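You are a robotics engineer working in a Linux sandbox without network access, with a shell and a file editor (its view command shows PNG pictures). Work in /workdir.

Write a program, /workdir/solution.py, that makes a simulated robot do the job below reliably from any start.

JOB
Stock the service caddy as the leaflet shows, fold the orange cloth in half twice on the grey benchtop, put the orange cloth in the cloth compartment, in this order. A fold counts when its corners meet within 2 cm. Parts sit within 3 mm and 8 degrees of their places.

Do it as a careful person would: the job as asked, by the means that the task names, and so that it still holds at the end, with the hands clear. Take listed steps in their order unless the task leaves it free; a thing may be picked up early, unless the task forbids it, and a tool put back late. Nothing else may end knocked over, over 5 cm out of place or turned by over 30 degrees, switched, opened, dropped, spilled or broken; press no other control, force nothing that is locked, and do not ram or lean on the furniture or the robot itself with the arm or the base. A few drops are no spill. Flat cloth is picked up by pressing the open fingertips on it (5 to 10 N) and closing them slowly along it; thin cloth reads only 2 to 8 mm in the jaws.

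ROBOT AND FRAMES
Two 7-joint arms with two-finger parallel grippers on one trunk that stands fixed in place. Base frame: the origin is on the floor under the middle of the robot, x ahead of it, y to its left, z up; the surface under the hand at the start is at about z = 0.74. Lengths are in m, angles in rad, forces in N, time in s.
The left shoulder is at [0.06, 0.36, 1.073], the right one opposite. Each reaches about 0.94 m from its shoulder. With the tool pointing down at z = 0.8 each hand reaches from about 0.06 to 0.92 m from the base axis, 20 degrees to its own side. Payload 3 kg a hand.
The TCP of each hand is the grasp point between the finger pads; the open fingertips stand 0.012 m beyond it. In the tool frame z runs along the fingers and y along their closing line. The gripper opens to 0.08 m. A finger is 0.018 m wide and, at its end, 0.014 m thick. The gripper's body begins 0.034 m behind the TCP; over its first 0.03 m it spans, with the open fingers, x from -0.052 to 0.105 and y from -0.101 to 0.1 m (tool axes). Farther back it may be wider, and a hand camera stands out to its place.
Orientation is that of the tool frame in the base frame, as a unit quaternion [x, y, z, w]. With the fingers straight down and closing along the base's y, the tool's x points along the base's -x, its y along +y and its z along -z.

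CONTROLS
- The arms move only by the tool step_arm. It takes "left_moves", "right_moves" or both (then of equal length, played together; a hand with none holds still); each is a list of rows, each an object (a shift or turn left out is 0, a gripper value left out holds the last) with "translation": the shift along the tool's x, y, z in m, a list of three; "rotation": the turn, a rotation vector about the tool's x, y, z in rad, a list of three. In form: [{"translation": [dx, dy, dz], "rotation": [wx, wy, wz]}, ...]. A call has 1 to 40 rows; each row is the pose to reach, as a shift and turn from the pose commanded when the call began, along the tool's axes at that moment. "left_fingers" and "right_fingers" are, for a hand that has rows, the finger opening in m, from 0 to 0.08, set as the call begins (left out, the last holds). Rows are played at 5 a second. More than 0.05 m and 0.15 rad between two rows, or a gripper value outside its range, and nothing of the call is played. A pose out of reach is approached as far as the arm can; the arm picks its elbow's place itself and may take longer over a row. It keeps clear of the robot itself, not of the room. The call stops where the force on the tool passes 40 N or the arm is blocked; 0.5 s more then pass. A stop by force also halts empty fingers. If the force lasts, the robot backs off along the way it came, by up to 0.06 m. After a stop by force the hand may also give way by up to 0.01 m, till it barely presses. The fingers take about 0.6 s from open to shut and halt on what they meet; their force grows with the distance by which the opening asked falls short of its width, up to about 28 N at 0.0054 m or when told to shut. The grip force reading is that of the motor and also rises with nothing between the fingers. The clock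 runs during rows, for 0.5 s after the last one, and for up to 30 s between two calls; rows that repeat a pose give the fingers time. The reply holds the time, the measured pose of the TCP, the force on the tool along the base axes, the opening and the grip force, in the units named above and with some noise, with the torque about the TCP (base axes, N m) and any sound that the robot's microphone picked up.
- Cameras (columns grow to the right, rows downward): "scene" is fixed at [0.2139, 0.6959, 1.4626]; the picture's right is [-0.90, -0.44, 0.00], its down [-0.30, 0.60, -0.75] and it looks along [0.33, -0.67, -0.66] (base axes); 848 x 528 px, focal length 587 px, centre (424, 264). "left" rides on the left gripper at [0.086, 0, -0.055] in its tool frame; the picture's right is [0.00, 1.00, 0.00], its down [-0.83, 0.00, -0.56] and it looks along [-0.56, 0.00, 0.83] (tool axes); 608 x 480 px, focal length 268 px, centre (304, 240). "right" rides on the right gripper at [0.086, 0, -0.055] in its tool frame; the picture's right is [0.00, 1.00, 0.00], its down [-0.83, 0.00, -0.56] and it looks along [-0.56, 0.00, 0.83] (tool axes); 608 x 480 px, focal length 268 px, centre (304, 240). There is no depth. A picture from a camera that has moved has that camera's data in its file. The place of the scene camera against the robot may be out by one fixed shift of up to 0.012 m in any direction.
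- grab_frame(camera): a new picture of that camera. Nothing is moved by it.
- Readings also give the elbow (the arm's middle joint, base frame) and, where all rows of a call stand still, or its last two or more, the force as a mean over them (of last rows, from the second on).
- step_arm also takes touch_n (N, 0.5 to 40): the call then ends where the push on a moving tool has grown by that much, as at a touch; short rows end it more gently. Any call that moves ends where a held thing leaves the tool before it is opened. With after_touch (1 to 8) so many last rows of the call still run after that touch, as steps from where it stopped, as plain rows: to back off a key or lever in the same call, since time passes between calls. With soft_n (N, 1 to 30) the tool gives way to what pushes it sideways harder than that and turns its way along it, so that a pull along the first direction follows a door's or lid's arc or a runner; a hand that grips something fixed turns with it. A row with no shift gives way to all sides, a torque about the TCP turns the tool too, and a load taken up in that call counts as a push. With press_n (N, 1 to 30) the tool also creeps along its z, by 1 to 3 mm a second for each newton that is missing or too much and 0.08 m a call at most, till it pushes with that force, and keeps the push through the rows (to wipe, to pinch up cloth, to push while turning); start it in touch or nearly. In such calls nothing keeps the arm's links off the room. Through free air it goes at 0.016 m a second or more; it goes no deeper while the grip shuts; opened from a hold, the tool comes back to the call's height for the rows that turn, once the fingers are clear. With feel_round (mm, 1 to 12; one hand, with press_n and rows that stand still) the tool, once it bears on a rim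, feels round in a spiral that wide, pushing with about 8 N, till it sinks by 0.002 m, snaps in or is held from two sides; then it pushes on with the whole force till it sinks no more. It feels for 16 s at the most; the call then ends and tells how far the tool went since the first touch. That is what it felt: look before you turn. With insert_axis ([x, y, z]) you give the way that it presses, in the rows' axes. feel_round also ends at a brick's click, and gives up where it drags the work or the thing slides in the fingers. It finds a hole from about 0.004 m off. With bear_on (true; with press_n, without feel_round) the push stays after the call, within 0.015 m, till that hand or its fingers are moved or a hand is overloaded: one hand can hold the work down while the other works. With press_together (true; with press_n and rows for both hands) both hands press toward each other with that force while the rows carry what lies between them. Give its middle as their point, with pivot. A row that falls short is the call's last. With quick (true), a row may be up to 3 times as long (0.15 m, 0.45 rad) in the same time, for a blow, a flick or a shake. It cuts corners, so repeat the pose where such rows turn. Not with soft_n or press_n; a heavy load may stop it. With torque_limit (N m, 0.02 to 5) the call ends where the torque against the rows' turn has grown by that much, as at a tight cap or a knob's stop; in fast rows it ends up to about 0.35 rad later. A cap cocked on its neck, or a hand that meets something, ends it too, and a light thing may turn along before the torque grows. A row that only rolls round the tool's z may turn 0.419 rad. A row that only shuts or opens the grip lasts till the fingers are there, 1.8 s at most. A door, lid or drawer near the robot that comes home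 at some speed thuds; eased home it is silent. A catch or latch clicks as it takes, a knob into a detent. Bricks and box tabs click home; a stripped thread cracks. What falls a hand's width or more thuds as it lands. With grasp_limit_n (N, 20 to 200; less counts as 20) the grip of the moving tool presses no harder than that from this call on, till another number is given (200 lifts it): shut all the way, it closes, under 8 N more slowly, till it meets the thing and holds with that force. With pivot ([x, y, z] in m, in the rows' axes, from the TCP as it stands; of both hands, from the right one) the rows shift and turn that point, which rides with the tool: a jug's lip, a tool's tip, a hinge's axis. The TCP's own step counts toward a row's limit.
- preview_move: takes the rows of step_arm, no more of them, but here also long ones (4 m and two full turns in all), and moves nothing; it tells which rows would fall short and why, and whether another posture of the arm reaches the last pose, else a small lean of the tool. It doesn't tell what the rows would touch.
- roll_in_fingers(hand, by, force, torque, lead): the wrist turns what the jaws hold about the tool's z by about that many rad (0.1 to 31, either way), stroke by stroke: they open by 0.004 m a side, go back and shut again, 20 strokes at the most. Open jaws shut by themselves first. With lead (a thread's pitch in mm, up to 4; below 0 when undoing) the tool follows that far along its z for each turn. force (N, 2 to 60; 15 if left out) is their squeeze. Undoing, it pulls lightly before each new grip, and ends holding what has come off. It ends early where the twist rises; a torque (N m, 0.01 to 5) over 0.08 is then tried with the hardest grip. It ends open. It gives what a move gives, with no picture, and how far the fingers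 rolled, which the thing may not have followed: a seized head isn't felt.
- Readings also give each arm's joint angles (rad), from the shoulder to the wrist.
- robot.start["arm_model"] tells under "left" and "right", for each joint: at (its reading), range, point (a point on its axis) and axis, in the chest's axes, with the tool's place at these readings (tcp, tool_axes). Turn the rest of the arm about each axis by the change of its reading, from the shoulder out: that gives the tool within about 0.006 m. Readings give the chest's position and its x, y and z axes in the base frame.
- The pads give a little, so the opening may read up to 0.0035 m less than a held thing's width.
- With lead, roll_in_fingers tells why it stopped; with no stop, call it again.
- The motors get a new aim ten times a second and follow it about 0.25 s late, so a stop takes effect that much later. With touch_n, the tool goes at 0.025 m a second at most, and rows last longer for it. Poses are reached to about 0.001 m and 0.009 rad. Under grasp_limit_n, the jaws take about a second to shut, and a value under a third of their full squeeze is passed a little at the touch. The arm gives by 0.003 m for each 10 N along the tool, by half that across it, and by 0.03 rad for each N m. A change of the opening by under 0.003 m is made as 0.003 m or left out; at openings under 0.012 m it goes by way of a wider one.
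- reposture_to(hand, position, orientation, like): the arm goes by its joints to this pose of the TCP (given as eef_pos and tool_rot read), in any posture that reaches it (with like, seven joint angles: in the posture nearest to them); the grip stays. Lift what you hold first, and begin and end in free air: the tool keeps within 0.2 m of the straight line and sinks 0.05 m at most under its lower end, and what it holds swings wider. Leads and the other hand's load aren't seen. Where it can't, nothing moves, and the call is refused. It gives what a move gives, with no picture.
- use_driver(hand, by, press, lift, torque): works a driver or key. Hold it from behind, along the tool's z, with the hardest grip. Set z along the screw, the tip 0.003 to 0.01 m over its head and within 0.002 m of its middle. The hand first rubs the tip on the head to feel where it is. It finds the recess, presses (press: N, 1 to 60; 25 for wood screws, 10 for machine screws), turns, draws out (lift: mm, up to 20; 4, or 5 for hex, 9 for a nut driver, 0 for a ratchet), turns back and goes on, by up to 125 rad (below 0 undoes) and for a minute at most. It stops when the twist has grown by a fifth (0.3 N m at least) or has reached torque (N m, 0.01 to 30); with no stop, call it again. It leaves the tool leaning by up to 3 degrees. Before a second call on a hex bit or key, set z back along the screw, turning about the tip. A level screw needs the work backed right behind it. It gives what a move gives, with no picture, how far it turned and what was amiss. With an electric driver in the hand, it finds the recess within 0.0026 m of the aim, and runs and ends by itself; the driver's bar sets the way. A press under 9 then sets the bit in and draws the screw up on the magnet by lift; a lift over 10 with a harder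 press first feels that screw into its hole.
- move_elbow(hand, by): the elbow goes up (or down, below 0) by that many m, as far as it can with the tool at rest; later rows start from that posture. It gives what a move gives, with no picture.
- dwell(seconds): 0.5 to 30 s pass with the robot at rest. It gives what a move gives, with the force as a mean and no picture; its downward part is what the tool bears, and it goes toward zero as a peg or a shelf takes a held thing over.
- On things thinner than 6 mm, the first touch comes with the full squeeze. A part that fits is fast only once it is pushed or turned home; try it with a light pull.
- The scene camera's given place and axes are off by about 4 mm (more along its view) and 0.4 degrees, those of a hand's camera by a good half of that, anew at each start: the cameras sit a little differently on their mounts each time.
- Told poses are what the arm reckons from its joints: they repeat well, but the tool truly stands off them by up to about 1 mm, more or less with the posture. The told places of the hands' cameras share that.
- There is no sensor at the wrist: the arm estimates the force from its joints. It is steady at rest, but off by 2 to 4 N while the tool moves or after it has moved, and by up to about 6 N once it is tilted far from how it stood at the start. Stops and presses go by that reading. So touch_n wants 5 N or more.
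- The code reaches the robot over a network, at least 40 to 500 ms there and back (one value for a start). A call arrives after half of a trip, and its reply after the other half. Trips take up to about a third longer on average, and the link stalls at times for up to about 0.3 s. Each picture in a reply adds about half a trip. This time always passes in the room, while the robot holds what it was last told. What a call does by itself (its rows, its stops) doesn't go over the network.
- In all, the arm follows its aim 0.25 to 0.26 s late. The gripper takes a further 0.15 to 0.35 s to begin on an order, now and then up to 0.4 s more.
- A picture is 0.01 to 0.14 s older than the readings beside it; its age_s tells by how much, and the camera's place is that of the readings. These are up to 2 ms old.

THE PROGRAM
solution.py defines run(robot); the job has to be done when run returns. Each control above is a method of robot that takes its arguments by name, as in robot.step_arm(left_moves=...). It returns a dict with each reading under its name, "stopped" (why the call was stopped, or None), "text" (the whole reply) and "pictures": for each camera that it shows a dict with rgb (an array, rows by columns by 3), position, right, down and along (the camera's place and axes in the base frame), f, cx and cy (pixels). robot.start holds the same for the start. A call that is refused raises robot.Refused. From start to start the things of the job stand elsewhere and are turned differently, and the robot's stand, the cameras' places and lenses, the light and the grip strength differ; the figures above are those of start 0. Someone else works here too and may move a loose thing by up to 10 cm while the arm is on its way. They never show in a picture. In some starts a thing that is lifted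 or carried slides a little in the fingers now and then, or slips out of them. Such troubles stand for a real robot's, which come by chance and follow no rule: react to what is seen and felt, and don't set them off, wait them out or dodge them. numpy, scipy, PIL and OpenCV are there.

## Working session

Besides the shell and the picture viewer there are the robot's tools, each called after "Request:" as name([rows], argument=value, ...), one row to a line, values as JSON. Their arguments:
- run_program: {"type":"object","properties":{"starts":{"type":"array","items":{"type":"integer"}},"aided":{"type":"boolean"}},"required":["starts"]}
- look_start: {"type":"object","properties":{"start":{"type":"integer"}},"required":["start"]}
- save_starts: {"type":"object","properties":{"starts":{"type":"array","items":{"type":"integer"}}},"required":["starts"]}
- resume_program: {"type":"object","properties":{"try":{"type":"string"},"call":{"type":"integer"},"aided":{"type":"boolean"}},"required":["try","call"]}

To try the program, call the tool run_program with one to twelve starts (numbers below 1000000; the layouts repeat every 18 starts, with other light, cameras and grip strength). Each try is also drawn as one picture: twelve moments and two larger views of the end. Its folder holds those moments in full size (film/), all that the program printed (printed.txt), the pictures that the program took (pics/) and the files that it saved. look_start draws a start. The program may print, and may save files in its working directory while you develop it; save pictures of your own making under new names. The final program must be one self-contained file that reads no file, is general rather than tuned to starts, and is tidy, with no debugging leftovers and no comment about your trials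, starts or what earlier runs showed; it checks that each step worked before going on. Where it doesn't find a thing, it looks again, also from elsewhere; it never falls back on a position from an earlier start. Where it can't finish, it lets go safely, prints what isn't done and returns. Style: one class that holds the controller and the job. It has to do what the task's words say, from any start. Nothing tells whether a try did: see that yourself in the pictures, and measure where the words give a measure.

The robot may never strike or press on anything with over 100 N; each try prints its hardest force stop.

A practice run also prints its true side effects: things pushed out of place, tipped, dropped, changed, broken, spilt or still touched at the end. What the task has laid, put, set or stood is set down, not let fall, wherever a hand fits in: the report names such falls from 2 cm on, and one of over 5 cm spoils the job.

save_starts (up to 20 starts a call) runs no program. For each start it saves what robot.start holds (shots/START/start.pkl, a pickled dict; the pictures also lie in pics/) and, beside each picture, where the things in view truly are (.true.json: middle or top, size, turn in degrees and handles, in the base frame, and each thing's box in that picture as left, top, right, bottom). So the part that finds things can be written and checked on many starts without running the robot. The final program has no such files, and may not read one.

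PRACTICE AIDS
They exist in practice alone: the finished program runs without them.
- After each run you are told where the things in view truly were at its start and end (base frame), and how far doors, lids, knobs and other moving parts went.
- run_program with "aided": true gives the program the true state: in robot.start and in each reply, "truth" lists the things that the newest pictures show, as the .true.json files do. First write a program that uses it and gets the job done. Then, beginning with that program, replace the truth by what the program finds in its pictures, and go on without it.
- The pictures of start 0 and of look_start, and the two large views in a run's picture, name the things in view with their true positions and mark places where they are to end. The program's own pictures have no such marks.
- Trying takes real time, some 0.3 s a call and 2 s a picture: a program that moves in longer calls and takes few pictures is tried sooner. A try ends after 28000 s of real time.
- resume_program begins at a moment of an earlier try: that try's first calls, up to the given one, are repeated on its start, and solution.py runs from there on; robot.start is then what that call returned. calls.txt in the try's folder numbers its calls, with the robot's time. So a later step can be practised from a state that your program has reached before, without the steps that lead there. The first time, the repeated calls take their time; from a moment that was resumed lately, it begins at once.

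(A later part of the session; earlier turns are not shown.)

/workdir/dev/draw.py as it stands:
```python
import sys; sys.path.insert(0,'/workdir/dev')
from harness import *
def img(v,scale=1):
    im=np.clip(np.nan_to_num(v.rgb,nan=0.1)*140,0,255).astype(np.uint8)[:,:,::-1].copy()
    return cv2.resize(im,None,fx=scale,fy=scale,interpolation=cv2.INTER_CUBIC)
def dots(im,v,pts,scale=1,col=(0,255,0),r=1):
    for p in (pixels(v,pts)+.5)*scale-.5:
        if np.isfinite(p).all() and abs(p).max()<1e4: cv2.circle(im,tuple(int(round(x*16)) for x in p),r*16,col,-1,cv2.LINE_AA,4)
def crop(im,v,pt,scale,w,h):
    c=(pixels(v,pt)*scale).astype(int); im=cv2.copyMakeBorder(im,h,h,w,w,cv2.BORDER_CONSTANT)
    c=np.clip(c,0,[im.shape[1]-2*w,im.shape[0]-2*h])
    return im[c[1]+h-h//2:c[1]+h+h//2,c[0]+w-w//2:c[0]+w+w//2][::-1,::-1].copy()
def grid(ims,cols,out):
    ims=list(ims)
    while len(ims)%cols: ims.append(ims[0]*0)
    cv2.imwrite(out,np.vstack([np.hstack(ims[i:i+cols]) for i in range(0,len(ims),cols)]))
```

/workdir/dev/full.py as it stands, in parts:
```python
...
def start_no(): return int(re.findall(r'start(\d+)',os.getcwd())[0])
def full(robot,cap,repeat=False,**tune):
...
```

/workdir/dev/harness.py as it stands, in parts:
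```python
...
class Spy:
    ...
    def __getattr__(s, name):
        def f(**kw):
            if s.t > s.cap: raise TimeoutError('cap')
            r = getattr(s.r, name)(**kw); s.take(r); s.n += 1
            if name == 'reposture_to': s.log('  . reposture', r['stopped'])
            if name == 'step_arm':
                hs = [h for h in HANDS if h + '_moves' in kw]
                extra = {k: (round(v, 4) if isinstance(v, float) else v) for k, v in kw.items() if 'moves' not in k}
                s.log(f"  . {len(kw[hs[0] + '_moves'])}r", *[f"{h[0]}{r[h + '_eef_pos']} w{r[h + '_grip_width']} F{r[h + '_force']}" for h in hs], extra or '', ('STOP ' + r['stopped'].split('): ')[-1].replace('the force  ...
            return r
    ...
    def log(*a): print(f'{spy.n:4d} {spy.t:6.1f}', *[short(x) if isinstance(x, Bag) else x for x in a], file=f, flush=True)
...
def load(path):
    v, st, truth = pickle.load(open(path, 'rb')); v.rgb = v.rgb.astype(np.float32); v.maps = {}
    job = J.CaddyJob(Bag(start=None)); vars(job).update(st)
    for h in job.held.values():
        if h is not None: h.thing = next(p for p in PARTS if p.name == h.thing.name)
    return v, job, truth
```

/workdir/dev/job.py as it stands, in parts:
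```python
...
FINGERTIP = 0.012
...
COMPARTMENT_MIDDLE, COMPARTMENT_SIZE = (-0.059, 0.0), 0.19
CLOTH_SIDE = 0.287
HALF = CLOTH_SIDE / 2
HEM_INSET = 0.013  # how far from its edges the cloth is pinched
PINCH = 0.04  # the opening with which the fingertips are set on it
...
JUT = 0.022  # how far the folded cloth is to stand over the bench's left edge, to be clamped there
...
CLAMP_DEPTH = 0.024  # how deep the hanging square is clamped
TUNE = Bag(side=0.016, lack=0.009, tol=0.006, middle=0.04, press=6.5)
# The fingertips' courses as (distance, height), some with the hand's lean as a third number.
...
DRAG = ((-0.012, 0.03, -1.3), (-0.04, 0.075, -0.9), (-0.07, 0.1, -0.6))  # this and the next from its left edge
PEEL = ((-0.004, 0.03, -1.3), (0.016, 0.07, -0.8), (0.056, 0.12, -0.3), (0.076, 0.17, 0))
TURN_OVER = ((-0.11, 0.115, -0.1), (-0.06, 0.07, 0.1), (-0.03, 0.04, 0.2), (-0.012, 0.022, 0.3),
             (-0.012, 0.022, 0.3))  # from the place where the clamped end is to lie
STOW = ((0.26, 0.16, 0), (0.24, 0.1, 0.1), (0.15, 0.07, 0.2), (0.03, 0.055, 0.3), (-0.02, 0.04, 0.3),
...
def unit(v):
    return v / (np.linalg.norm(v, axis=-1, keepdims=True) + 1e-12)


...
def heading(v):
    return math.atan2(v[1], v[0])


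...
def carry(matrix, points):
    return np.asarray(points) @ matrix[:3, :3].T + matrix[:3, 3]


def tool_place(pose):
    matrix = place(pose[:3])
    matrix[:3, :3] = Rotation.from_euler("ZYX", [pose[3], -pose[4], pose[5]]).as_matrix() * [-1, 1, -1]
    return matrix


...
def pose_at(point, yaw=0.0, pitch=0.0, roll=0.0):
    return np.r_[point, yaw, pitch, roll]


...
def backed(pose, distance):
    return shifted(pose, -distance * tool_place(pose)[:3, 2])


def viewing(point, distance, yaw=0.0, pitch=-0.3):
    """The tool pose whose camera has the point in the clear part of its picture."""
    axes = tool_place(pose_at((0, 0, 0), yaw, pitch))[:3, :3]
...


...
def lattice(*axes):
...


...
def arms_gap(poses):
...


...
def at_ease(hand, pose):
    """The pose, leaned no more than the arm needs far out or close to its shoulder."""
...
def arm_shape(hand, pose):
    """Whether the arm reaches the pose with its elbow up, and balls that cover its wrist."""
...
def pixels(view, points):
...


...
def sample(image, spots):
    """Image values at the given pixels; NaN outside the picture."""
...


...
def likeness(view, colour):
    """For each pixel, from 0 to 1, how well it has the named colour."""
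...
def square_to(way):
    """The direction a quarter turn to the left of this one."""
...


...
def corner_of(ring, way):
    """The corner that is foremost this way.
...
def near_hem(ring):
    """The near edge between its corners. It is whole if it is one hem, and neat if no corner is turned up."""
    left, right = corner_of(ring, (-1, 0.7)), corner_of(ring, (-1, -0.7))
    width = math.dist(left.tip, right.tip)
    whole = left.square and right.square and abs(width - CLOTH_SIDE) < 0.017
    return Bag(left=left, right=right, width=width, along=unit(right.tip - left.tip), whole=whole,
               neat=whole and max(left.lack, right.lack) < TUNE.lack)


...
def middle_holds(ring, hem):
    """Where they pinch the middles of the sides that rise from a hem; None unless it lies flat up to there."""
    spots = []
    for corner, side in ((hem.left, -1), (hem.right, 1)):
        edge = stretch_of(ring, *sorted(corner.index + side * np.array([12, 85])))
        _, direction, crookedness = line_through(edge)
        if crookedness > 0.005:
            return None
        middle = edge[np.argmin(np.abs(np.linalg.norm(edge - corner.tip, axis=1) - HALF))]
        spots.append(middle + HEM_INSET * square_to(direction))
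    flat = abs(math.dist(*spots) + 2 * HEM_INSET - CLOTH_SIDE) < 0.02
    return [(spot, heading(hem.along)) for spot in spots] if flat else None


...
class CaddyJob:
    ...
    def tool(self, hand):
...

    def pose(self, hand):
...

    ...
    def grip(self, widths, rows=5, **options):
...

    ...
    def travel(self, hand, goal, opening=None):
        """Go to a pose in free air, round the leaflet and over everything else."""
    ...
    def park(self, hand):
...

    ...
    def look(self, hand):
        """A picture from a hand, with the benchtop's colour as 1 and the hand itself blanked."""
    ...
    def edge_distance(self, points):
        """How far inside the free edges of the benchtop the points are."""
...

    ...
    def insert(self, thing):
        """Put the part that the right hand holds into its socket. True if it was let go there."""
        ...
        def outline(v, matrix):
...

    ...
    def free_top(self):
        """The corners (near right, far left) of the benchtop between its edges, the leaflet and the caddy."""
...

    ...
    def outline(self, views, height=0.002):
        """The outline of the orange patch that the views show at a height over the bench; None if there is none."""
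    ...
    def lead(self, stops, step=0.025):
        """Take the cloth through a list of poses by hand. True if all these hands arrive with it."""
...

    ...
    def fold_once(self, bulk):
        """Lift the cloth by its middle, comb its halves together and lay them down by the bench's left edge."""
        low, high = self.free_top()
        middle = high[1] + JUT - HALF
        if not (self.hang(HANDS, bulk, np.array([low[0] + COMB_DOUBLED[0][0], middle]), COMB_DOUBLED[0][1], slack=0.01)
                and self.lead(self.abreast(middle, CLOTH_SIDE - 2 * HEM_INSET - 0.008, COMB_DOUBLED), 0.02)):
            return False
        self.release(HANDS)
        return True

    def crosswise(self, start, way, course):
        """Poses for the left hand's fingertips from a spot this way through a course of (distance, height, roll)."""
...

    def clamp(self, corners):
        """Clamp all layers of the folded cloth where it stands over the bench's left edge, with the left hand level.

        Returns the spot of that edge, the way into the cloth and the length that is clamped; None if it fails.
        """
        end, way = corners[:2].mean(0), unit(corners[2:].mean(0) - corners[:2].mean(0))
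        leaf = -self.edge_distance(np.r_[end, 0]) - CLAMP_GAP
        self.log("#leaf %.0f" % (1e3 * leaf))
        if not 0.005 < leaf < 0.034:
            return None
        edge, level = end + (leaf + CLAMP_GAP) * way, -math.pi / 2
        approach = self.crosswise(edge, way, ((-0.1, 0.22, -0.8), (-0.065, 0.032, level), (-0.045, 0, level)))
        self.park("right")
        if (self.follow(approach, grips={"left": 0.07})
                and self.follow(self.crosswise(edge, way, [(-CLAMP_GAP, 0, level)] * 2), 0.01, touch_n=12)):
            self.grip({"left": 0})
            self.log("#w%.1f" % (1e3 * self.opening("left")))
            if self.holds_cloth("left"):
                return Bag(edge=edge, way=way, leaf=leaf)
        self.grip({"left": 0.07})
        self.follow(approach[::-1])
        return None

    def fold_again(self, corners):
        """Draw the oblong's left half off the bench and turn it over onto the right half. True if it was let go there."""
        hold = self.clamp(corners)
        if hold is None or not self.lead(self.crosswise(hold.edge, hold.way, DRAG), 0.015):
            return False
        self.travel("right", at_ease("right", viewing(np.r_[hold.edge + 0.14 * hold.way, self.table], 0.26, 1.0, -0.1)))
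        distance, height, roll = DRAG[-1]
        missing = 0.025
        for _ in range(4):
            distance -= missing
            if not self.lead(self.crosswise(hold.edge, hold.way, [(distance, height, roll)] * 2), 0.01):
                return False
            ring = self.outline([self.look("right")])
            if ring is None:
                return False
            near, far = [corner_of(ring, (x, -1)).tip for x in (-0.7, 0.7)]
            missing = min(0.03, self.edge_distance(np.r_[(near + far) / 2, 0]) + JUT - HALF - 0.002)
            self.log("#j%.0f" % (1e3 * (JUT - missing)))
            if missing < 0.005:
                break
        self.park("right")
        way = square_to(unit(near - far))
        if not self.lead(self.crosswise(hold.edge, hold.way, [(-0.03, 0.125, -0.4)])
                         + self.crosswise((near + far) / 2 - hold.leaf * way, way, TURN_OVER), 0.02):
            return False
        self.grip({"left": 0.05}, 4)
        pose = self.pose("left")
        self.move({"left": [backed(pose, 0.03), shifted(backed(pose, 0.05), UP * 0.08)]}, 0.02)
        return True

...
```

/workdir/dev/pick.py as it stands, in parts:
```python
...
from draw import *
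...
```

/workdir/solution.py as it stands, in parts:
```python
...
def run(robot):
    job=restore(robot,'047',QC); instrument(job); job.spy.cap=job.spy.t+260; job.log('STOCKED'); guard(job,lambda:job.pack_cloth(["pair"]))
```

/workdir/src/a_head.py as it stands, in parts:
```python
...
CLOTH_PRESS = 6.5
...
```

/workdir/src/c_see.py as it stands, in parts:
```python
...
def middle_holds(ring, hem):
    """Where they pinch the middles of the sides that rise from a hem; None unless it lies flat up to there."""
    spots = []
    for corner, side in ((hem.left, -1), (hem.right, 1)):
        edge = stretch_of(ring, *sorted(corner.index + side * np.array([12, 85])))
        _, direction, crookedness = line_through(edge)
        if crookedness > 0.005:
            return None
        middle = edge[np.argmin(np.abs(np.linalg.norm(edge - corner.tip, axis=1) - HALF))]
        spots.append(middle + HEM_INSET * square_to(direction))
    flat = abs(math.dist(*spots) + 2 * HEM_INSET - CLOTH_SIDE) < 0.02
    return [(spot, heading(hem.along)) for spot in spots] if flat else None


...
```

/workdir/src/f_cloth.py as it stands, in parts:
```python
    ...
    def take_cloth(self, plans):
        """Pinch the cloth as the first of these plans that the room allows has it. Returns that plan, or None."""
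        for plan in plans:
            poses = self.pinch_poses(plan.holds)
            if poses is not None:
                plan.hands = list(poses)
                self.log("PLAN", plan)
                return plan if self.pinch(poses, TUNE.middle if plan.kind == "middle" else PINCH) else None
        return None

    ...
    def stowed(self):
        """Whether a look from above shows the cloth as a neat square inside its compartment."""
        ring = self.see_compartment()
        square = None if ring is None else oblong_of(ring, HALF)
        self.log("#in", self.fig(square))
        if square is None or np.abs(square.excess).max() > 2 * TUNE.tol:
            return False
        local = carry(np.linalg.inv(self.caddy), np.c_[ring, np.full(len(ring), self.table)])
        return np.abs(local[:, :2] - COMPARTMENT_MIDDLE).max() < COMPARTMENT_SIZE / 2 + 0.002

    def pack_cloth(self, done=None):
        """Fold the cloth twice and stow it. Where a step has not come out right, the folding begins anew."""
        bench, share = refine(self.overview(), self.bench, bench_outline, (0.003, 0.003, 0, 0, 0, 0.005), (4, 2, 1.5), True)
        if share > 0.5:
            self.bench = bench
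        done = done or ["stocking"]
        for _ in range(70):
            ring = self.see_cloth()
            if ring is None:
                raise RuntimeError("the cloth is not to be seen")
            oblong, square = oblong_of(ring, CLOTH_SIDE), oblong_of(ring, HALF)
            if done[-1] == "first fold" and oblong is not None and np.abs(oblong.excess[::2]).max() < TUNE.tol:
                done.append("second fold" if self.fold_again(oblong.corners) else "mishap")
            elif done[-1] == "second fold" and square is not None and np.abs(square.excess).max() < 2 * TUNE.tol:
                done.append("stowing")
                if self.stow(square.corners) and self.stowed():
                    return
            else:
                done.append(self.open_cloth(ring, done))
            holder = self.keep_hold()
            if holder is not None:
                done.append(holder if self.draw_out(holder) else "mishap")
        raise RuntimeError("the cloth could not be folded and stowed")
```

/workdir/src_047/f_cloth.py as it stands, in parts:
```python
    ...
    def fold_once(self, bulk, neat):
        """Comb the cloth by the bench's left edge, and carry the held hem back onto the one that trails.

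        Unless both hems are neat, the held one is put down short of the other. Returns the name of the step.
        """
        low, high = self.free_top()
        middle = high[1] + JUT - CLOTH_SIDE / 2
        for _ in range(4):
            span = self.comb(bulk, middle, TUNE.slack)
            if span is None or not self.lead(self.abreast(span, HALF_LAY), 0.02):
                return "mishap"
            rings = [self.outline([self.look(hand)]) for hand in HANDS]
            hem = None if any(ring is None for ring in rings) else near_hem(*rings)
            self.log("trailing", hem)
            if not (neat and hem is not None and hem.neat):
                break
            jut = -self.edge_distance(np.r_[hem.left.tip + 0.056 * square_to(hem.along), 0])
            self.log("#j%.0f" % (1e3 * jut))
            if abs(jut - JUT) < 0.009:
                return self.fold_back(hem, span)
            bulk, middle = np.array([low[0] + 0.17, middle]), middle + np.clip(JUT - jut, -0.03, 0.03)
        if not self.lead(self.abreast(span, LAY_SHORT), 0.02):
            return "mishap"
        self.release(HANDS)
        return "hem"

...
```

Request:
resume_program(try="047_start22", call=200, aided=true)

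```text
start 22: the program ran to its end; ended at 665 s after 97 calls; force stops 1, the hardest at 40 N; side effects: wiper is still touched; picture: runs/054_start22/film.png
truly, at the start (base frame, m): white cleaner bottle middle [0.388, 0.097, 0.776], turned 80.0 degrees; black battery pack middle [0.663, 0.199, 0.769], turned 95.0 degrees; green screw tube middle [0.312, 0.223, 0.769], turned 31.0 degrees; brown oil bottle middle [0.49, 0.187, 0.77], turned -139.0 degrees; yellow grease pot middle [0.513, 0.105, 0.76], turned -59.0 degrees; purple fuse box middle [0.456, 0.128, 0.76], turned 144.0 degrees; blue servo tester middle [0.264, 0.255, 0.767], turned -75.0 degrees; red horn box middle [0.6, 0.226, 0.761], turned -58.0 degrees; orange cloth middle [0.364, -0.044, 0.758], its own corners [[0.476, -0.007, 0.741], [0.392, -0.078, 0.741], [0.278, -0.062, 0.741], [0.428, -0.013, 0.767]], 25% lying open; grey benchtop top [0.543, -0.125, 0.74], turned -90.0 degrees; cloth compartment top [0.396, -0.403, 0.744], turned -90.0 degrees; service caddy middle [0.455, -0.403, 0.752], turned -90.0 degrees; service caddy leaflet middle [0.729, -0.082, 0.873], turned -91.0 degrees
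truly, at the end (base frame, m): white cleaner bottle middle [0.583, -0.334, 0.78], turned 137.0 degrees; black battery pack middle [0.584, -0.38, 0.773], turned -91.0 degrees; green screw tube middle [0.583, -0.428, 0.773], turned 97.0 degrees; brown oil bottle middle [0.583, -0.475, 0.774], turned -80.0 degrees; blue servo tester middle [0.521, -0.427, 0.771], turned -90.0 degrees; red horn box middle [0.521, -0.475, 0.765], turned -90.0 degrees; orange cloth middle [0.48, 0.009, 0.747], its own corners [[0.505, 0.113, 0.77], [0.484, -0.074, 0.749], [0.356, -0.105, 0.74], [0.398, 0.022, 0.75]], 49% lying open; grey benchtop top [0.543, -0.125, 0.74], turned -90.0 degrees; service caddy middle [0.455, -0.403, 0.752], turned -90.0 degrees; service caddy leaflet middle [0.729, -0.082, 0.873], turned -91.0 degrees
EXC TimeoutError('cap')
```

```bash
cd /workdir; python3 dev/cs.py '054_*'; python3 dev/pick.py 5 280 '054_*::0abe'
```

```text
22: t402 |6:.85 M |20:.5 #F1 [[2,7,3],[0,6,3]] e0,2,0,-15 l1,5,4,1 c1,2,2,4 #leaf 9 #w2.0 #j14 #j21 |37:.26 #F2 [[3,-17,0],[1,3,2],[3,-7,5]] d20/20 e2,14,1,8 l1,2,5,2 c1,2,1,1 T w53 |54:.24 P STOP #s212 |69:.46 P w0 #s240 |90:.57 P T664
```

View /tmp/a.png

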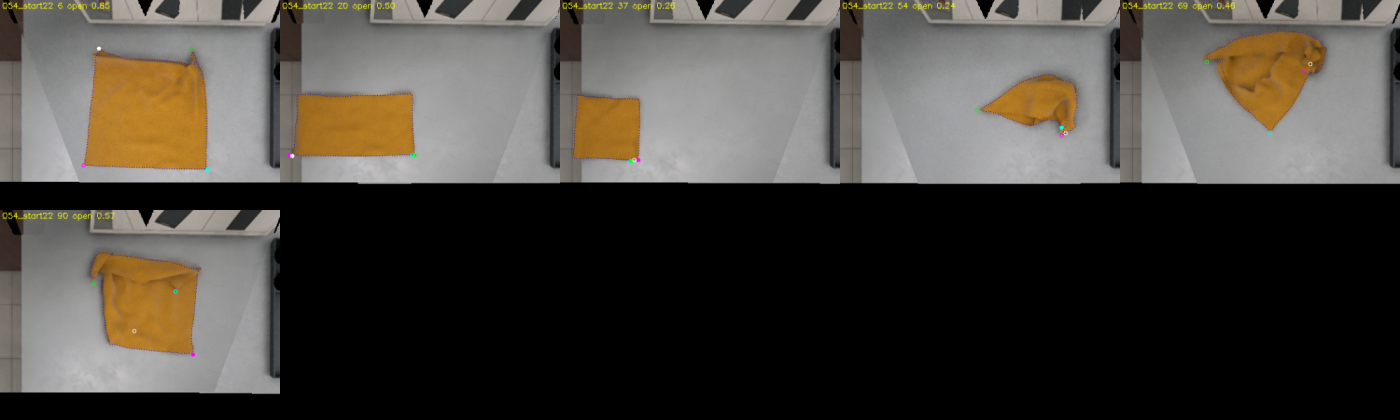

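```bash
cd /workdir; sed -n '/#leaf/,/#F2/p' runs/054_start22/log.txt | cut -c1-200; cat > /tmp/v.py <<'E'
import sys,glob; sys.path.insert(0,'/workdir/dev')
from draw import *
ims=[]
for r,ns in (('054_start22',(19,20,26,27,28,29,30,31,36)),('052_start28',(2,3,9,12,15,22))):
  for p in sorted(glob.glob(f'/workdir/runs/{r}/views/*.pkl')):
    if int(p[-8:-4]) in ns:
        v,job,T=load(p); print(p[-8:-4],v.hand,T['orange cloth']['own_corners'],job.free_top()[1][1].round(4),job.pose('left')[:3].round(4))
        if r[2]=='4' and 25<int(p[-8:-4])<33: ims.append(np.clip(np.nan_to_num(v.rgb)*170,0,255).astype(np.uint8)[::-1,::-1,::-1].copy())
grid(ims[-1:],1,'/tmp/a.png')
E
python3 /tmp/v.py
```

```text
  20  451.4 #leaf 9
  21  455.5   . 12r r[0.3792, -0.5448, 1.0024] w0.0401 F[0.7, 0.3, 0.3]   
  22  459.4   . 14r l[0.3924, 0.3494, 0.7402] w0.0702 F[1.9, 2.5, 1.5] {'left_fingers': 0.07}  
  23  462.0   . 6r l[0.3945, 0.3099, 0.7402] w0.0702 F[2.1, 2.2, 1.2] {'touch_n': 12}  
  24  464.1   . 5r l[0.3945, 0.3099, 0.7405] w0.002 F[2.1, 2.3, 2.6] {'left_fingers': 0.0}  
  24  464.1 #w2.0
  24  464.1 clamp [[0.4656, 0.3001], [0.3221, 0.311], [0.3234, 0.0219], [0.467, 0.0283]] -> {edge=[0.3939, 0.293] way=[0.005, -1.0] leaf=0.0085}  
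  25  466.9   . 10r l[0.3941, 0.3699, 0.8496] w0.002 F[1.6, 1.9, 0.0]   
  26  471.7   . 20r r[0.3972, 0.1603, 0.9278] w0.0401 F[1.6, -2.0, 1.1]   
  27  473.4   . 4r l[0.3934, 0.3942, 0.8499] w0.002 F[1.5, 1.4, 0.6]   
  28  473.4 #j14
  29  475.1   . 2r l[0.3935, 0.4029, 0.8508] w0.002 F[1.6, 2.1, 0.5]   
  30  475.1 #j21
  31  480.4   . 20r r[0.3786, -0.5453, 0.9992] w0.0401 F[1.0, 1.1, 0.6]   
  32  484.5   . 17r l[0.3849, 0.1855, 0.773] w0.0022 F[0.2, 0.7, -2.0]   
  33  486.7   . 4r l[0.3848, 0.1854, 0.773] w0.0503 F[0.5, 0.3, -1.6] {'left_fingers': 0.05}  
  34  488.9   . 7r l[0.3843, 0.1704, 0.9014] w0.0503 F[0.0, 1.0, -0.9]   
  34  488.9 fold_again [[0.4656, 0.3001], [0.3221, 0.311], [0.3234, 0.0219], [0.467, 0.0283]] -> True OC [[0.309, 0.173, 0.741], [0.31, 0.176, 0.743], [0.312, 0.156, 0.741], [0.312, 0.166, 0.746]] 
  34  488.9 keep_hold -> None  
  35  491.9   . 11r l[0.468, 0.1551, 1.0232] w0.0405 F[0.5, 0.8, -0.8] r[0.4681, -0.1637, 1.0234] w0.0401 F[0.6, -0.7, 1.6] {'left_fingers': 0.04, 'right_fingers': 0.04}  
  37  491.9 see_cloth -> arr(298, 2)  
  37  491.9 TRUE [[0.309, 0.173, 0.741], [0.31, 0.176, 0.743], [0.312, 0.156, 0.741], [0.312, 0.166, 0.746]] 0.26 0.76
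  37  491.9 #F2 [[3,-17,0],[1,3,2],[3,-7,5]] d20/20 e2,14,1,8 l1,2,5,2 c1,2,1,1
0019 left [[0.323, 0.021, 0.741], [0.323, 0.027, 0.744], [0.324, 0.321, 0.732], [0.322, 0.314, 0.729]] 0.2934 [0.468  0.1557 1.0234]
0020 right [[0.323, 0.021, 0.741], [0.323, 0.027, 0.744], [0.324, 0.321, 0.732], [0.322, 0.314, 0.729]] 0.2934 [0.468  0.1557 1.0234]
0028 right [[0.31, 0.161, 0.741], [0.31, 0.167, 0.744], [0.336, 0.429, 0.834], [0.34, 0.431, 0.827]] 0.2934 [0.3934 0.3942 0.8499]
0030 right [[0.309, 0.173, 0.741], [0.31, 0.179, 0.744], [0.338, 0.44, 0.834], [0.342, 0.441, 0.826]] 0.2934 [0.3935 0.4029 0.8508]
0036 left [[0.309, 0.173, 0.741], [0.31, 0.176, 0.743], [0.312, 0.156, 0.741], [0.312, 0.166, 0.746]] 0.2934 [0.468  0.1551 1.0232]
0002 left [[0.325, 0.269, 0.729], [0.328, -0.021, 0.746], [0.322, -0.02, 0.746], [0.322, 0.27, 0.74]] 0.2454 [0.4691 0.1058 1.0236]
0003 right [[0.325, 0.269, 0.729], [0.328, -0.021, 0.746], [0.322, -0.02, 0.746], [0.322, 0.27, 0.74]] 0.2454 [0.4691 0.1058 1.0236]
0009 right [[0.34, 0.358, 0.828], [0.324, 0.095, 0.747], [0.32, 0.097, 0.748], [0.335, 0.355, 0.825]] 0.2454 [0.3926 0.3207 0.8509]
0012 right [[0.337, 0.379, 0.829], [0.325, 0.115, 0.747], [0.32, 0.116, 0.748], [0.332, 0.376, 0.826]] 0.2454 [0.3922 0.3439 0.8497]
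0015 right [[0.338, 0.389, 0.829], [0.325, 0.125, 0.747], [0.32, 0.127, 0.748], [0.333, 0.386, 0.826]] 0.2454 [0.3924 0.3537 0.8507]
0022 left [[0.332, 0.123, 0.754], [0.324, 0.125, 0.747], [0.32, 0.126, 0.748], [0.332, 0.123, 0.749]] 0.2454 [0.4696 0.1054 1.0235]
```

View /tmp/a.png

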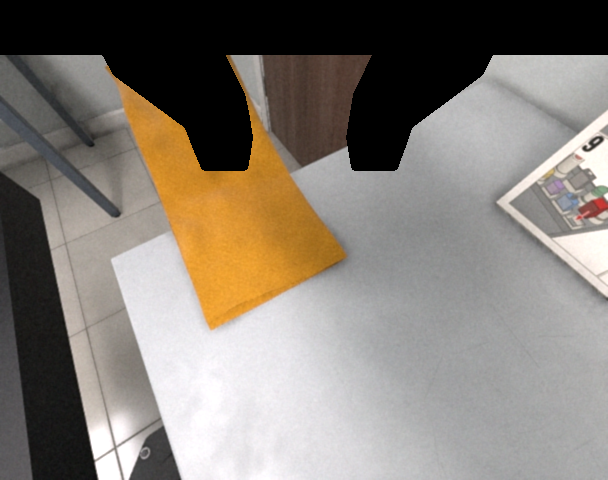

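```bash
cd /workdir; python3 - <<'E'
p='src/a_head.py'; s=open(p).read()
s=s.replace('''CLOTH_SIDE = 0.287
HALF = CLOTH_SIDE / 2
''','''CLOTH_SIDE = 0.291
HALF = 0.144  # its width when it is folded
''').replace('(-0.012, 0.022, 0.3),\n             (-0.012, 0.022, 0.3))','(-0.01, 0.022, 0.3),\n             (-0.01, 0.022, 0.3))').replace("middle=0.04,","middle=0.04, share=0.58,")
open(p,'w').write(s)
p='src/c_see.py'; s=open(p).read()
s=s.replace("axis=1) - HALF))]","axis=1) - CLOTH_SIDE / 2))]").replace("abs(width - CLOTH_SIDE) < 0.017","abs(width - CLOTH_SIDE) < 0.02").replace("2 * HEM_INSET - CLOTH_SIDE) < 0.02","2 * HEM_INSET - CLOTH_SIDE) < 0.024").replace("np.array([12, 85])","np.array([12, 86])")
open(p,'w').write(s)
p='src/f_cloth.py'; s=open(p).read()
s=s.replace("middle = high[1] + JUT - HALF\n","middle = high[1] + JUT - CLOTH_SIDE / 2\n").replace("CLOTH_SIDE - 2 * HEM_INSET - 0.008","CLOTH_SIDE - 2 * HEM_INSET - 0.004")
s=s.replace('''    def clamp(self, corners):
        """Clamp all layers of the folded cloth where it stands over the bench's left edge, with the left hand level.

        Returns the spot of that edge, the way into the cloth and the length that is clamped; None if it fails.
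        """
        end, way = corners[:2].mean(0), unit(corners[2:].mean(0) - corners[:2].mean(0))
''','''    def clamp(self, corners, share=0.5):
        """Clamp all layers of the folded cloth where it stands over the bench's left edge, with the left hand level.

        share is how far along its left side. Returns the spot of the bench's edge, the way into the cloth
        and the length that is clamped; None if it fails.
        """
        end, way = corners[0] + share * (corners[1] - corners[0]), unit(corners[2] - corners[1])
''').replace("if not 0.005 < leaf < 0.034","if not 0.002 < leaf < 0.034")
i=s.index('    def fold_again'); j=s.index('        self.grip({"left": 0.05}, 4)\n        pose')
s=s[:i]+'''    def clamped_length(self, view):
        """How far the cloth reaches in between the left hand's fingers, as the view shows it beside them."""
        spots = carry(self.tool("left"), lattice([-0.02, -0.016, 0.016, 0.02], [0], FINGERTIP - np.arange(0.0005, 0.04, 0.001)))
        return 0.04 * np.mean(sample(likeness(view, "orange"), pixels(view, spots)) > 0.5)

    def fold_again(self, corners):
        """Draw the oblong's left half off the bench and turn it over onto the right half. True if it was let go there."""
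        hold = self.clamp(corners, TUNE.share)
        if hold is None or not self.lead(self.crosswise(hold.edge, hold.way, DRAG), 0.015):
            return False
        watching = viewing(np.r_[hold.edge + 0.02 * hold.way, self.table], 0.29, math.pi / 2, 0.2)
        self.travel("right", at_ease("right", watching), 0.08)
        distance, height, roll = DRAG[-1]
        missing = 0.025
        for _ in range(4):
            distance -= missing
            if not self.lead(self.crosswise(hold.edge, hold.way, [(distance, height, roll)] * 2), 0.01):
                return False
            view = self.look("right")
            ring = self.outline([view])
            if ring is None:
                return False
            near, far = [corner_of(ring, (x, -1)).tip for x in (-0.7, 0.7)]
            missing = min(0.03, self.edge_distance(np.r_[(near + far) / 2, 0]) + JUT - HALF - 0.002)
            self.log("#j%.0f L%.0f" % (1e3 * (JUT - missing), 1e3 * self.clamped_length(view)))
            if missing < 0.005:
                break
        self.park("right")
        way = square_to(unit(near - far))
        target = near + math.dist(hold.end, corners[1]) * square_to(way) - self.clamped_length(view) * way
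        if not self.lead(self.crosswise(hold.edge, hold.way, [(-0.03, 0.125, -0.4)]) + self.crosswise(target, way, TURN_OVER), 0.02):
            return False
'''+s[j:]
s=s.replace("return Bag(edge=edge, way=way, leaf=leaf)","return Bag(end=end, edge=edge, way=way, leaf=leaf)")
open(p,'w').write(s)
E
sh dev/build.sh; sed -i 's/job.spy.t+260/job.spy.t+150/' solution.py; cat > /tmp/r.py <<'E'
import sys; sys.path.insert(0,'/workdir/dev')
from job import *
for near in (.253,.403):
  for hy in (.19,.34):
    w=viewing(np.r_[near+.135,hy-.02,.74],.29,math.pi/2,.2); e=at_ease('right',w)
    L=backed(pose_at((near+.135,hy+.07,.84),0,0,-.6),.012)
    top=pose_at((max(.42,near+.13),min(.03,hy-.2),1.01),-math.pi/2,.15); side=carry(tool_place(top),[.024-.072,0,.066]); t=backed(pose_at(side,math.pi/2,math.pi/2-.15),.012)
    print(near,hy,e.round(2),arm_shape('right',e)[0],round(arms_gap({'left':L,'right':e}),3),'|',arm_shape('right',t)[0],arm_shape('left',top)[0],round(arms_gap({'left':top,'right':t}),3))
E
python3 /tmp/r.py
```

```text
0.253 0.19 [0.39 0.11 0.95 1.57 0.2  0.  ] True 0.072 | True True 0.068
0.253 0.34 [0.39 0.26 0.95 1.57 0.2  0.  ] True 0.072 | True True 0.068
0.403 0.19 [0.54 0.11 0.95 1.57 0.2  0.  ] True 0.072 | True True 0.068
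0.403 0.34 [0.54 0.26 0.95 1.57 0.2  0.  ] True 0.072 | True True 0.068
```

Request:
resume_program(try="047_start22", call=200, aided=true)

```text
start 22: the program ran to its end; ended at 554 s after 55 calls; force stops 0; side effects: none; picture: runs/055_start22/film.png
truly, at the start (base frame, m): white cleaner bottle middle [0.388, 0.097, 0.776], turned 80.0 degrees; black battery pack middle [0.663, 0.199, 0.769], turned 95.0 degrees; green screw tube middle [0.312, 0.223, 0.769], turned 31.0 degrees; brown oil bottle middle [0.49, 0.187, 0.77], turned -139.0 degrees; yellow grease pot middle [0.513, 0.105, 0.76], turned -59.0 degrees; purple fuse box middle [0.456, 0.128, 0.76], turned 144.0 degrees; blue servo tester middle [0.264, 0.255, 0.767], turned -75.0 degrees; red horn box middle [0.6, 0.226, 0.761], turned -58.0 degrees; orange cloth middle [0.364, -0.044, 0.758], its own corners [[0.476, -0.007, 0.741], [0.392, -0.078, 0.741], [0.278, -0.062, 0.741], [0.428, -0.013, 0.767]], 25% lying open; grey benchtop top [0.543, -0.125, 0.74], turned -90.0 degrees; cloth compartment top [0.396, -0.403, 0.744], turned -90.0 degrees; service caddy middle [0.455, -0.403, 0.752], turned -90.0 degrees; service caddy leaflet middle [0.729, -0.082, 0.873], turned -91.0 degrees
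truly, at the end (base frame, m): white cleaner bottle middle [0.583, -0.334, 0.78], turned 137.0 degrees; black battery pack middle [0.584, -0.38, 0.773], turned -91.0 degrees; green screw tube middle [0.583, -0.428, 0.773], turned 97.0 degrees; brown oil bottle middle [0.583, -0.475, 0.774], turned -80.0 degrees; yellow grease pot middle [0.522, -0.333, 0.764], turned -42.0 degrees; purple fuse box middle [0.522, -0.38, 0.764], turned -90.0 degrees; blue servo tester middle [0.521, -0.427, 0.771], turned -90.0 degrees; red horn box middle [0.521, -0.475, 0.765], turned -90.0 degrees; orange cloth middle [0.389, -0.387, 0.748], its own corners [[0.333, -0.306, 0.764], [0.318, -0.326, 0.745], [0.318, -0.32, 0.746], [0.329, -0.317, 0.749]], 27% lying open; grey benchtop top [0.543, -0.125, 0.74], turned -90.0 degrees; cloth compartment top [0.396, -0.403, 0.744], turned -90.0 degrees; service caddy middle [0.455, -0.403, 0.752], turned -90.0 degrees; white basket middle [0.465, -0.78, 0.78], turned 0.0 degrees; service caddy leaflet middle [0.729, -0.082, 0.873], turned -91.0 degrees
EXC TimeoutError('cap')
```

```bash
cd /workdir; python3 dev/cs.py '055_*'; python3 dev/pick.py 5 280 '055_*::0abe'
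```

```text
22: t402 |6:.85 M |20:.5 #F1 [[6,14,1],[-15,17,0]] e2,10,-5,-4 l2,3,15,3 c1,6,1,1 #leaf 11 #w2.0 #j10 L16 #j15 L16 #j22 L16 |39:.26 #F2 [[-16,15,0],[-16,6,0],[-21,27,9]] d34/35 e5,8,3,4 l5,5,10,4 c2,2,1,1 #leaf 20 #w2.7 #w2.4 T553
```

View /tmp/a.png

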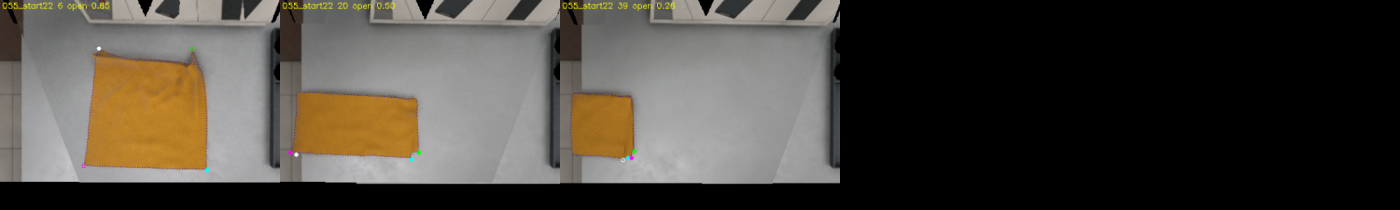

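```bash
cd /workdir; python3 - <<'E'
p='src/a_head.py'; s=open(p).read()
s=s.replace("middle=0.04,","middle=0.04, across=0, hard=6.5,"); open(p,'w').write(s)
p='src/c_see.py'; s=open(p).read()
s=s.replace("return [(spot, heading(hem.along)) for spot in spots] if flat","return [(spot, heading(hem.along) + TUNE.across * math.pi / 2) for spot in spots] if flat"); open(p,'w').write(s)
p='src/f_cloth.py'; s=open(p).read()
s=s.replace('''                self.log("PLAN", plan)
''','''                self.log("PLAN", plan)
                TUNE.press = TUNE.hard if plan.kind == "middle" else CLOTH_PRESS
''')
s=s.replace("CLOTH_SIDE - 2 * HEM_INSET - 0.004","CLOTH_SIDE - 2 * HEM_INSET - 0.004 - 0.008 * TUNE.across")
s=s.replace("np.abs(oblong.excess[::2]).max() < TUNE.tol:","np.abs(oblong.excess[::2]).max() < 0.008 and oblong.lack[2] < 0.009:")
s=s.replace("np.abs(square.excess).max() < 2 * TUNE.tol:","np.abs(square.excess).max() < 0.013 and square.lack[2] < 0.011:")
s=s.replace("np.abs(square.excess).max() > 2 * TUNE.tol:","np.abs(square.excess).max() > 0.013:")
open(p,'w').write(s)
p='dev/harness.py'; s=open(p).read()
s=s.replace("""F{r[h + '_force']}" for h in hs],""","""F{r[h + '_force']}" + (f" M{r[h + '_ft_torque']} Z{(1e3 * Rotation.from_quat(r[h + '_tool_rot']).as_matrix()[2, :2]).round()}" if 'press_n' in kw or 'touch_n' in kw else '') for h in hs], *(['oc', s.truth['orange cloth']['own_corners']] if 'press_n' in kw and 'orange cloth' in s.truth else []),""")
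open(p,'w').write(s)
E
sh dev/build.sh; cat > solution.py <<'E'
import sys; sys.path.insert(0,'/workdir/dev')
from full import *
def run(robot): full(robot,1050,True,**[dict(),dict(hard=9.5),dict(across=1)][start_no()%3])
E
```

```text
(no output)
```

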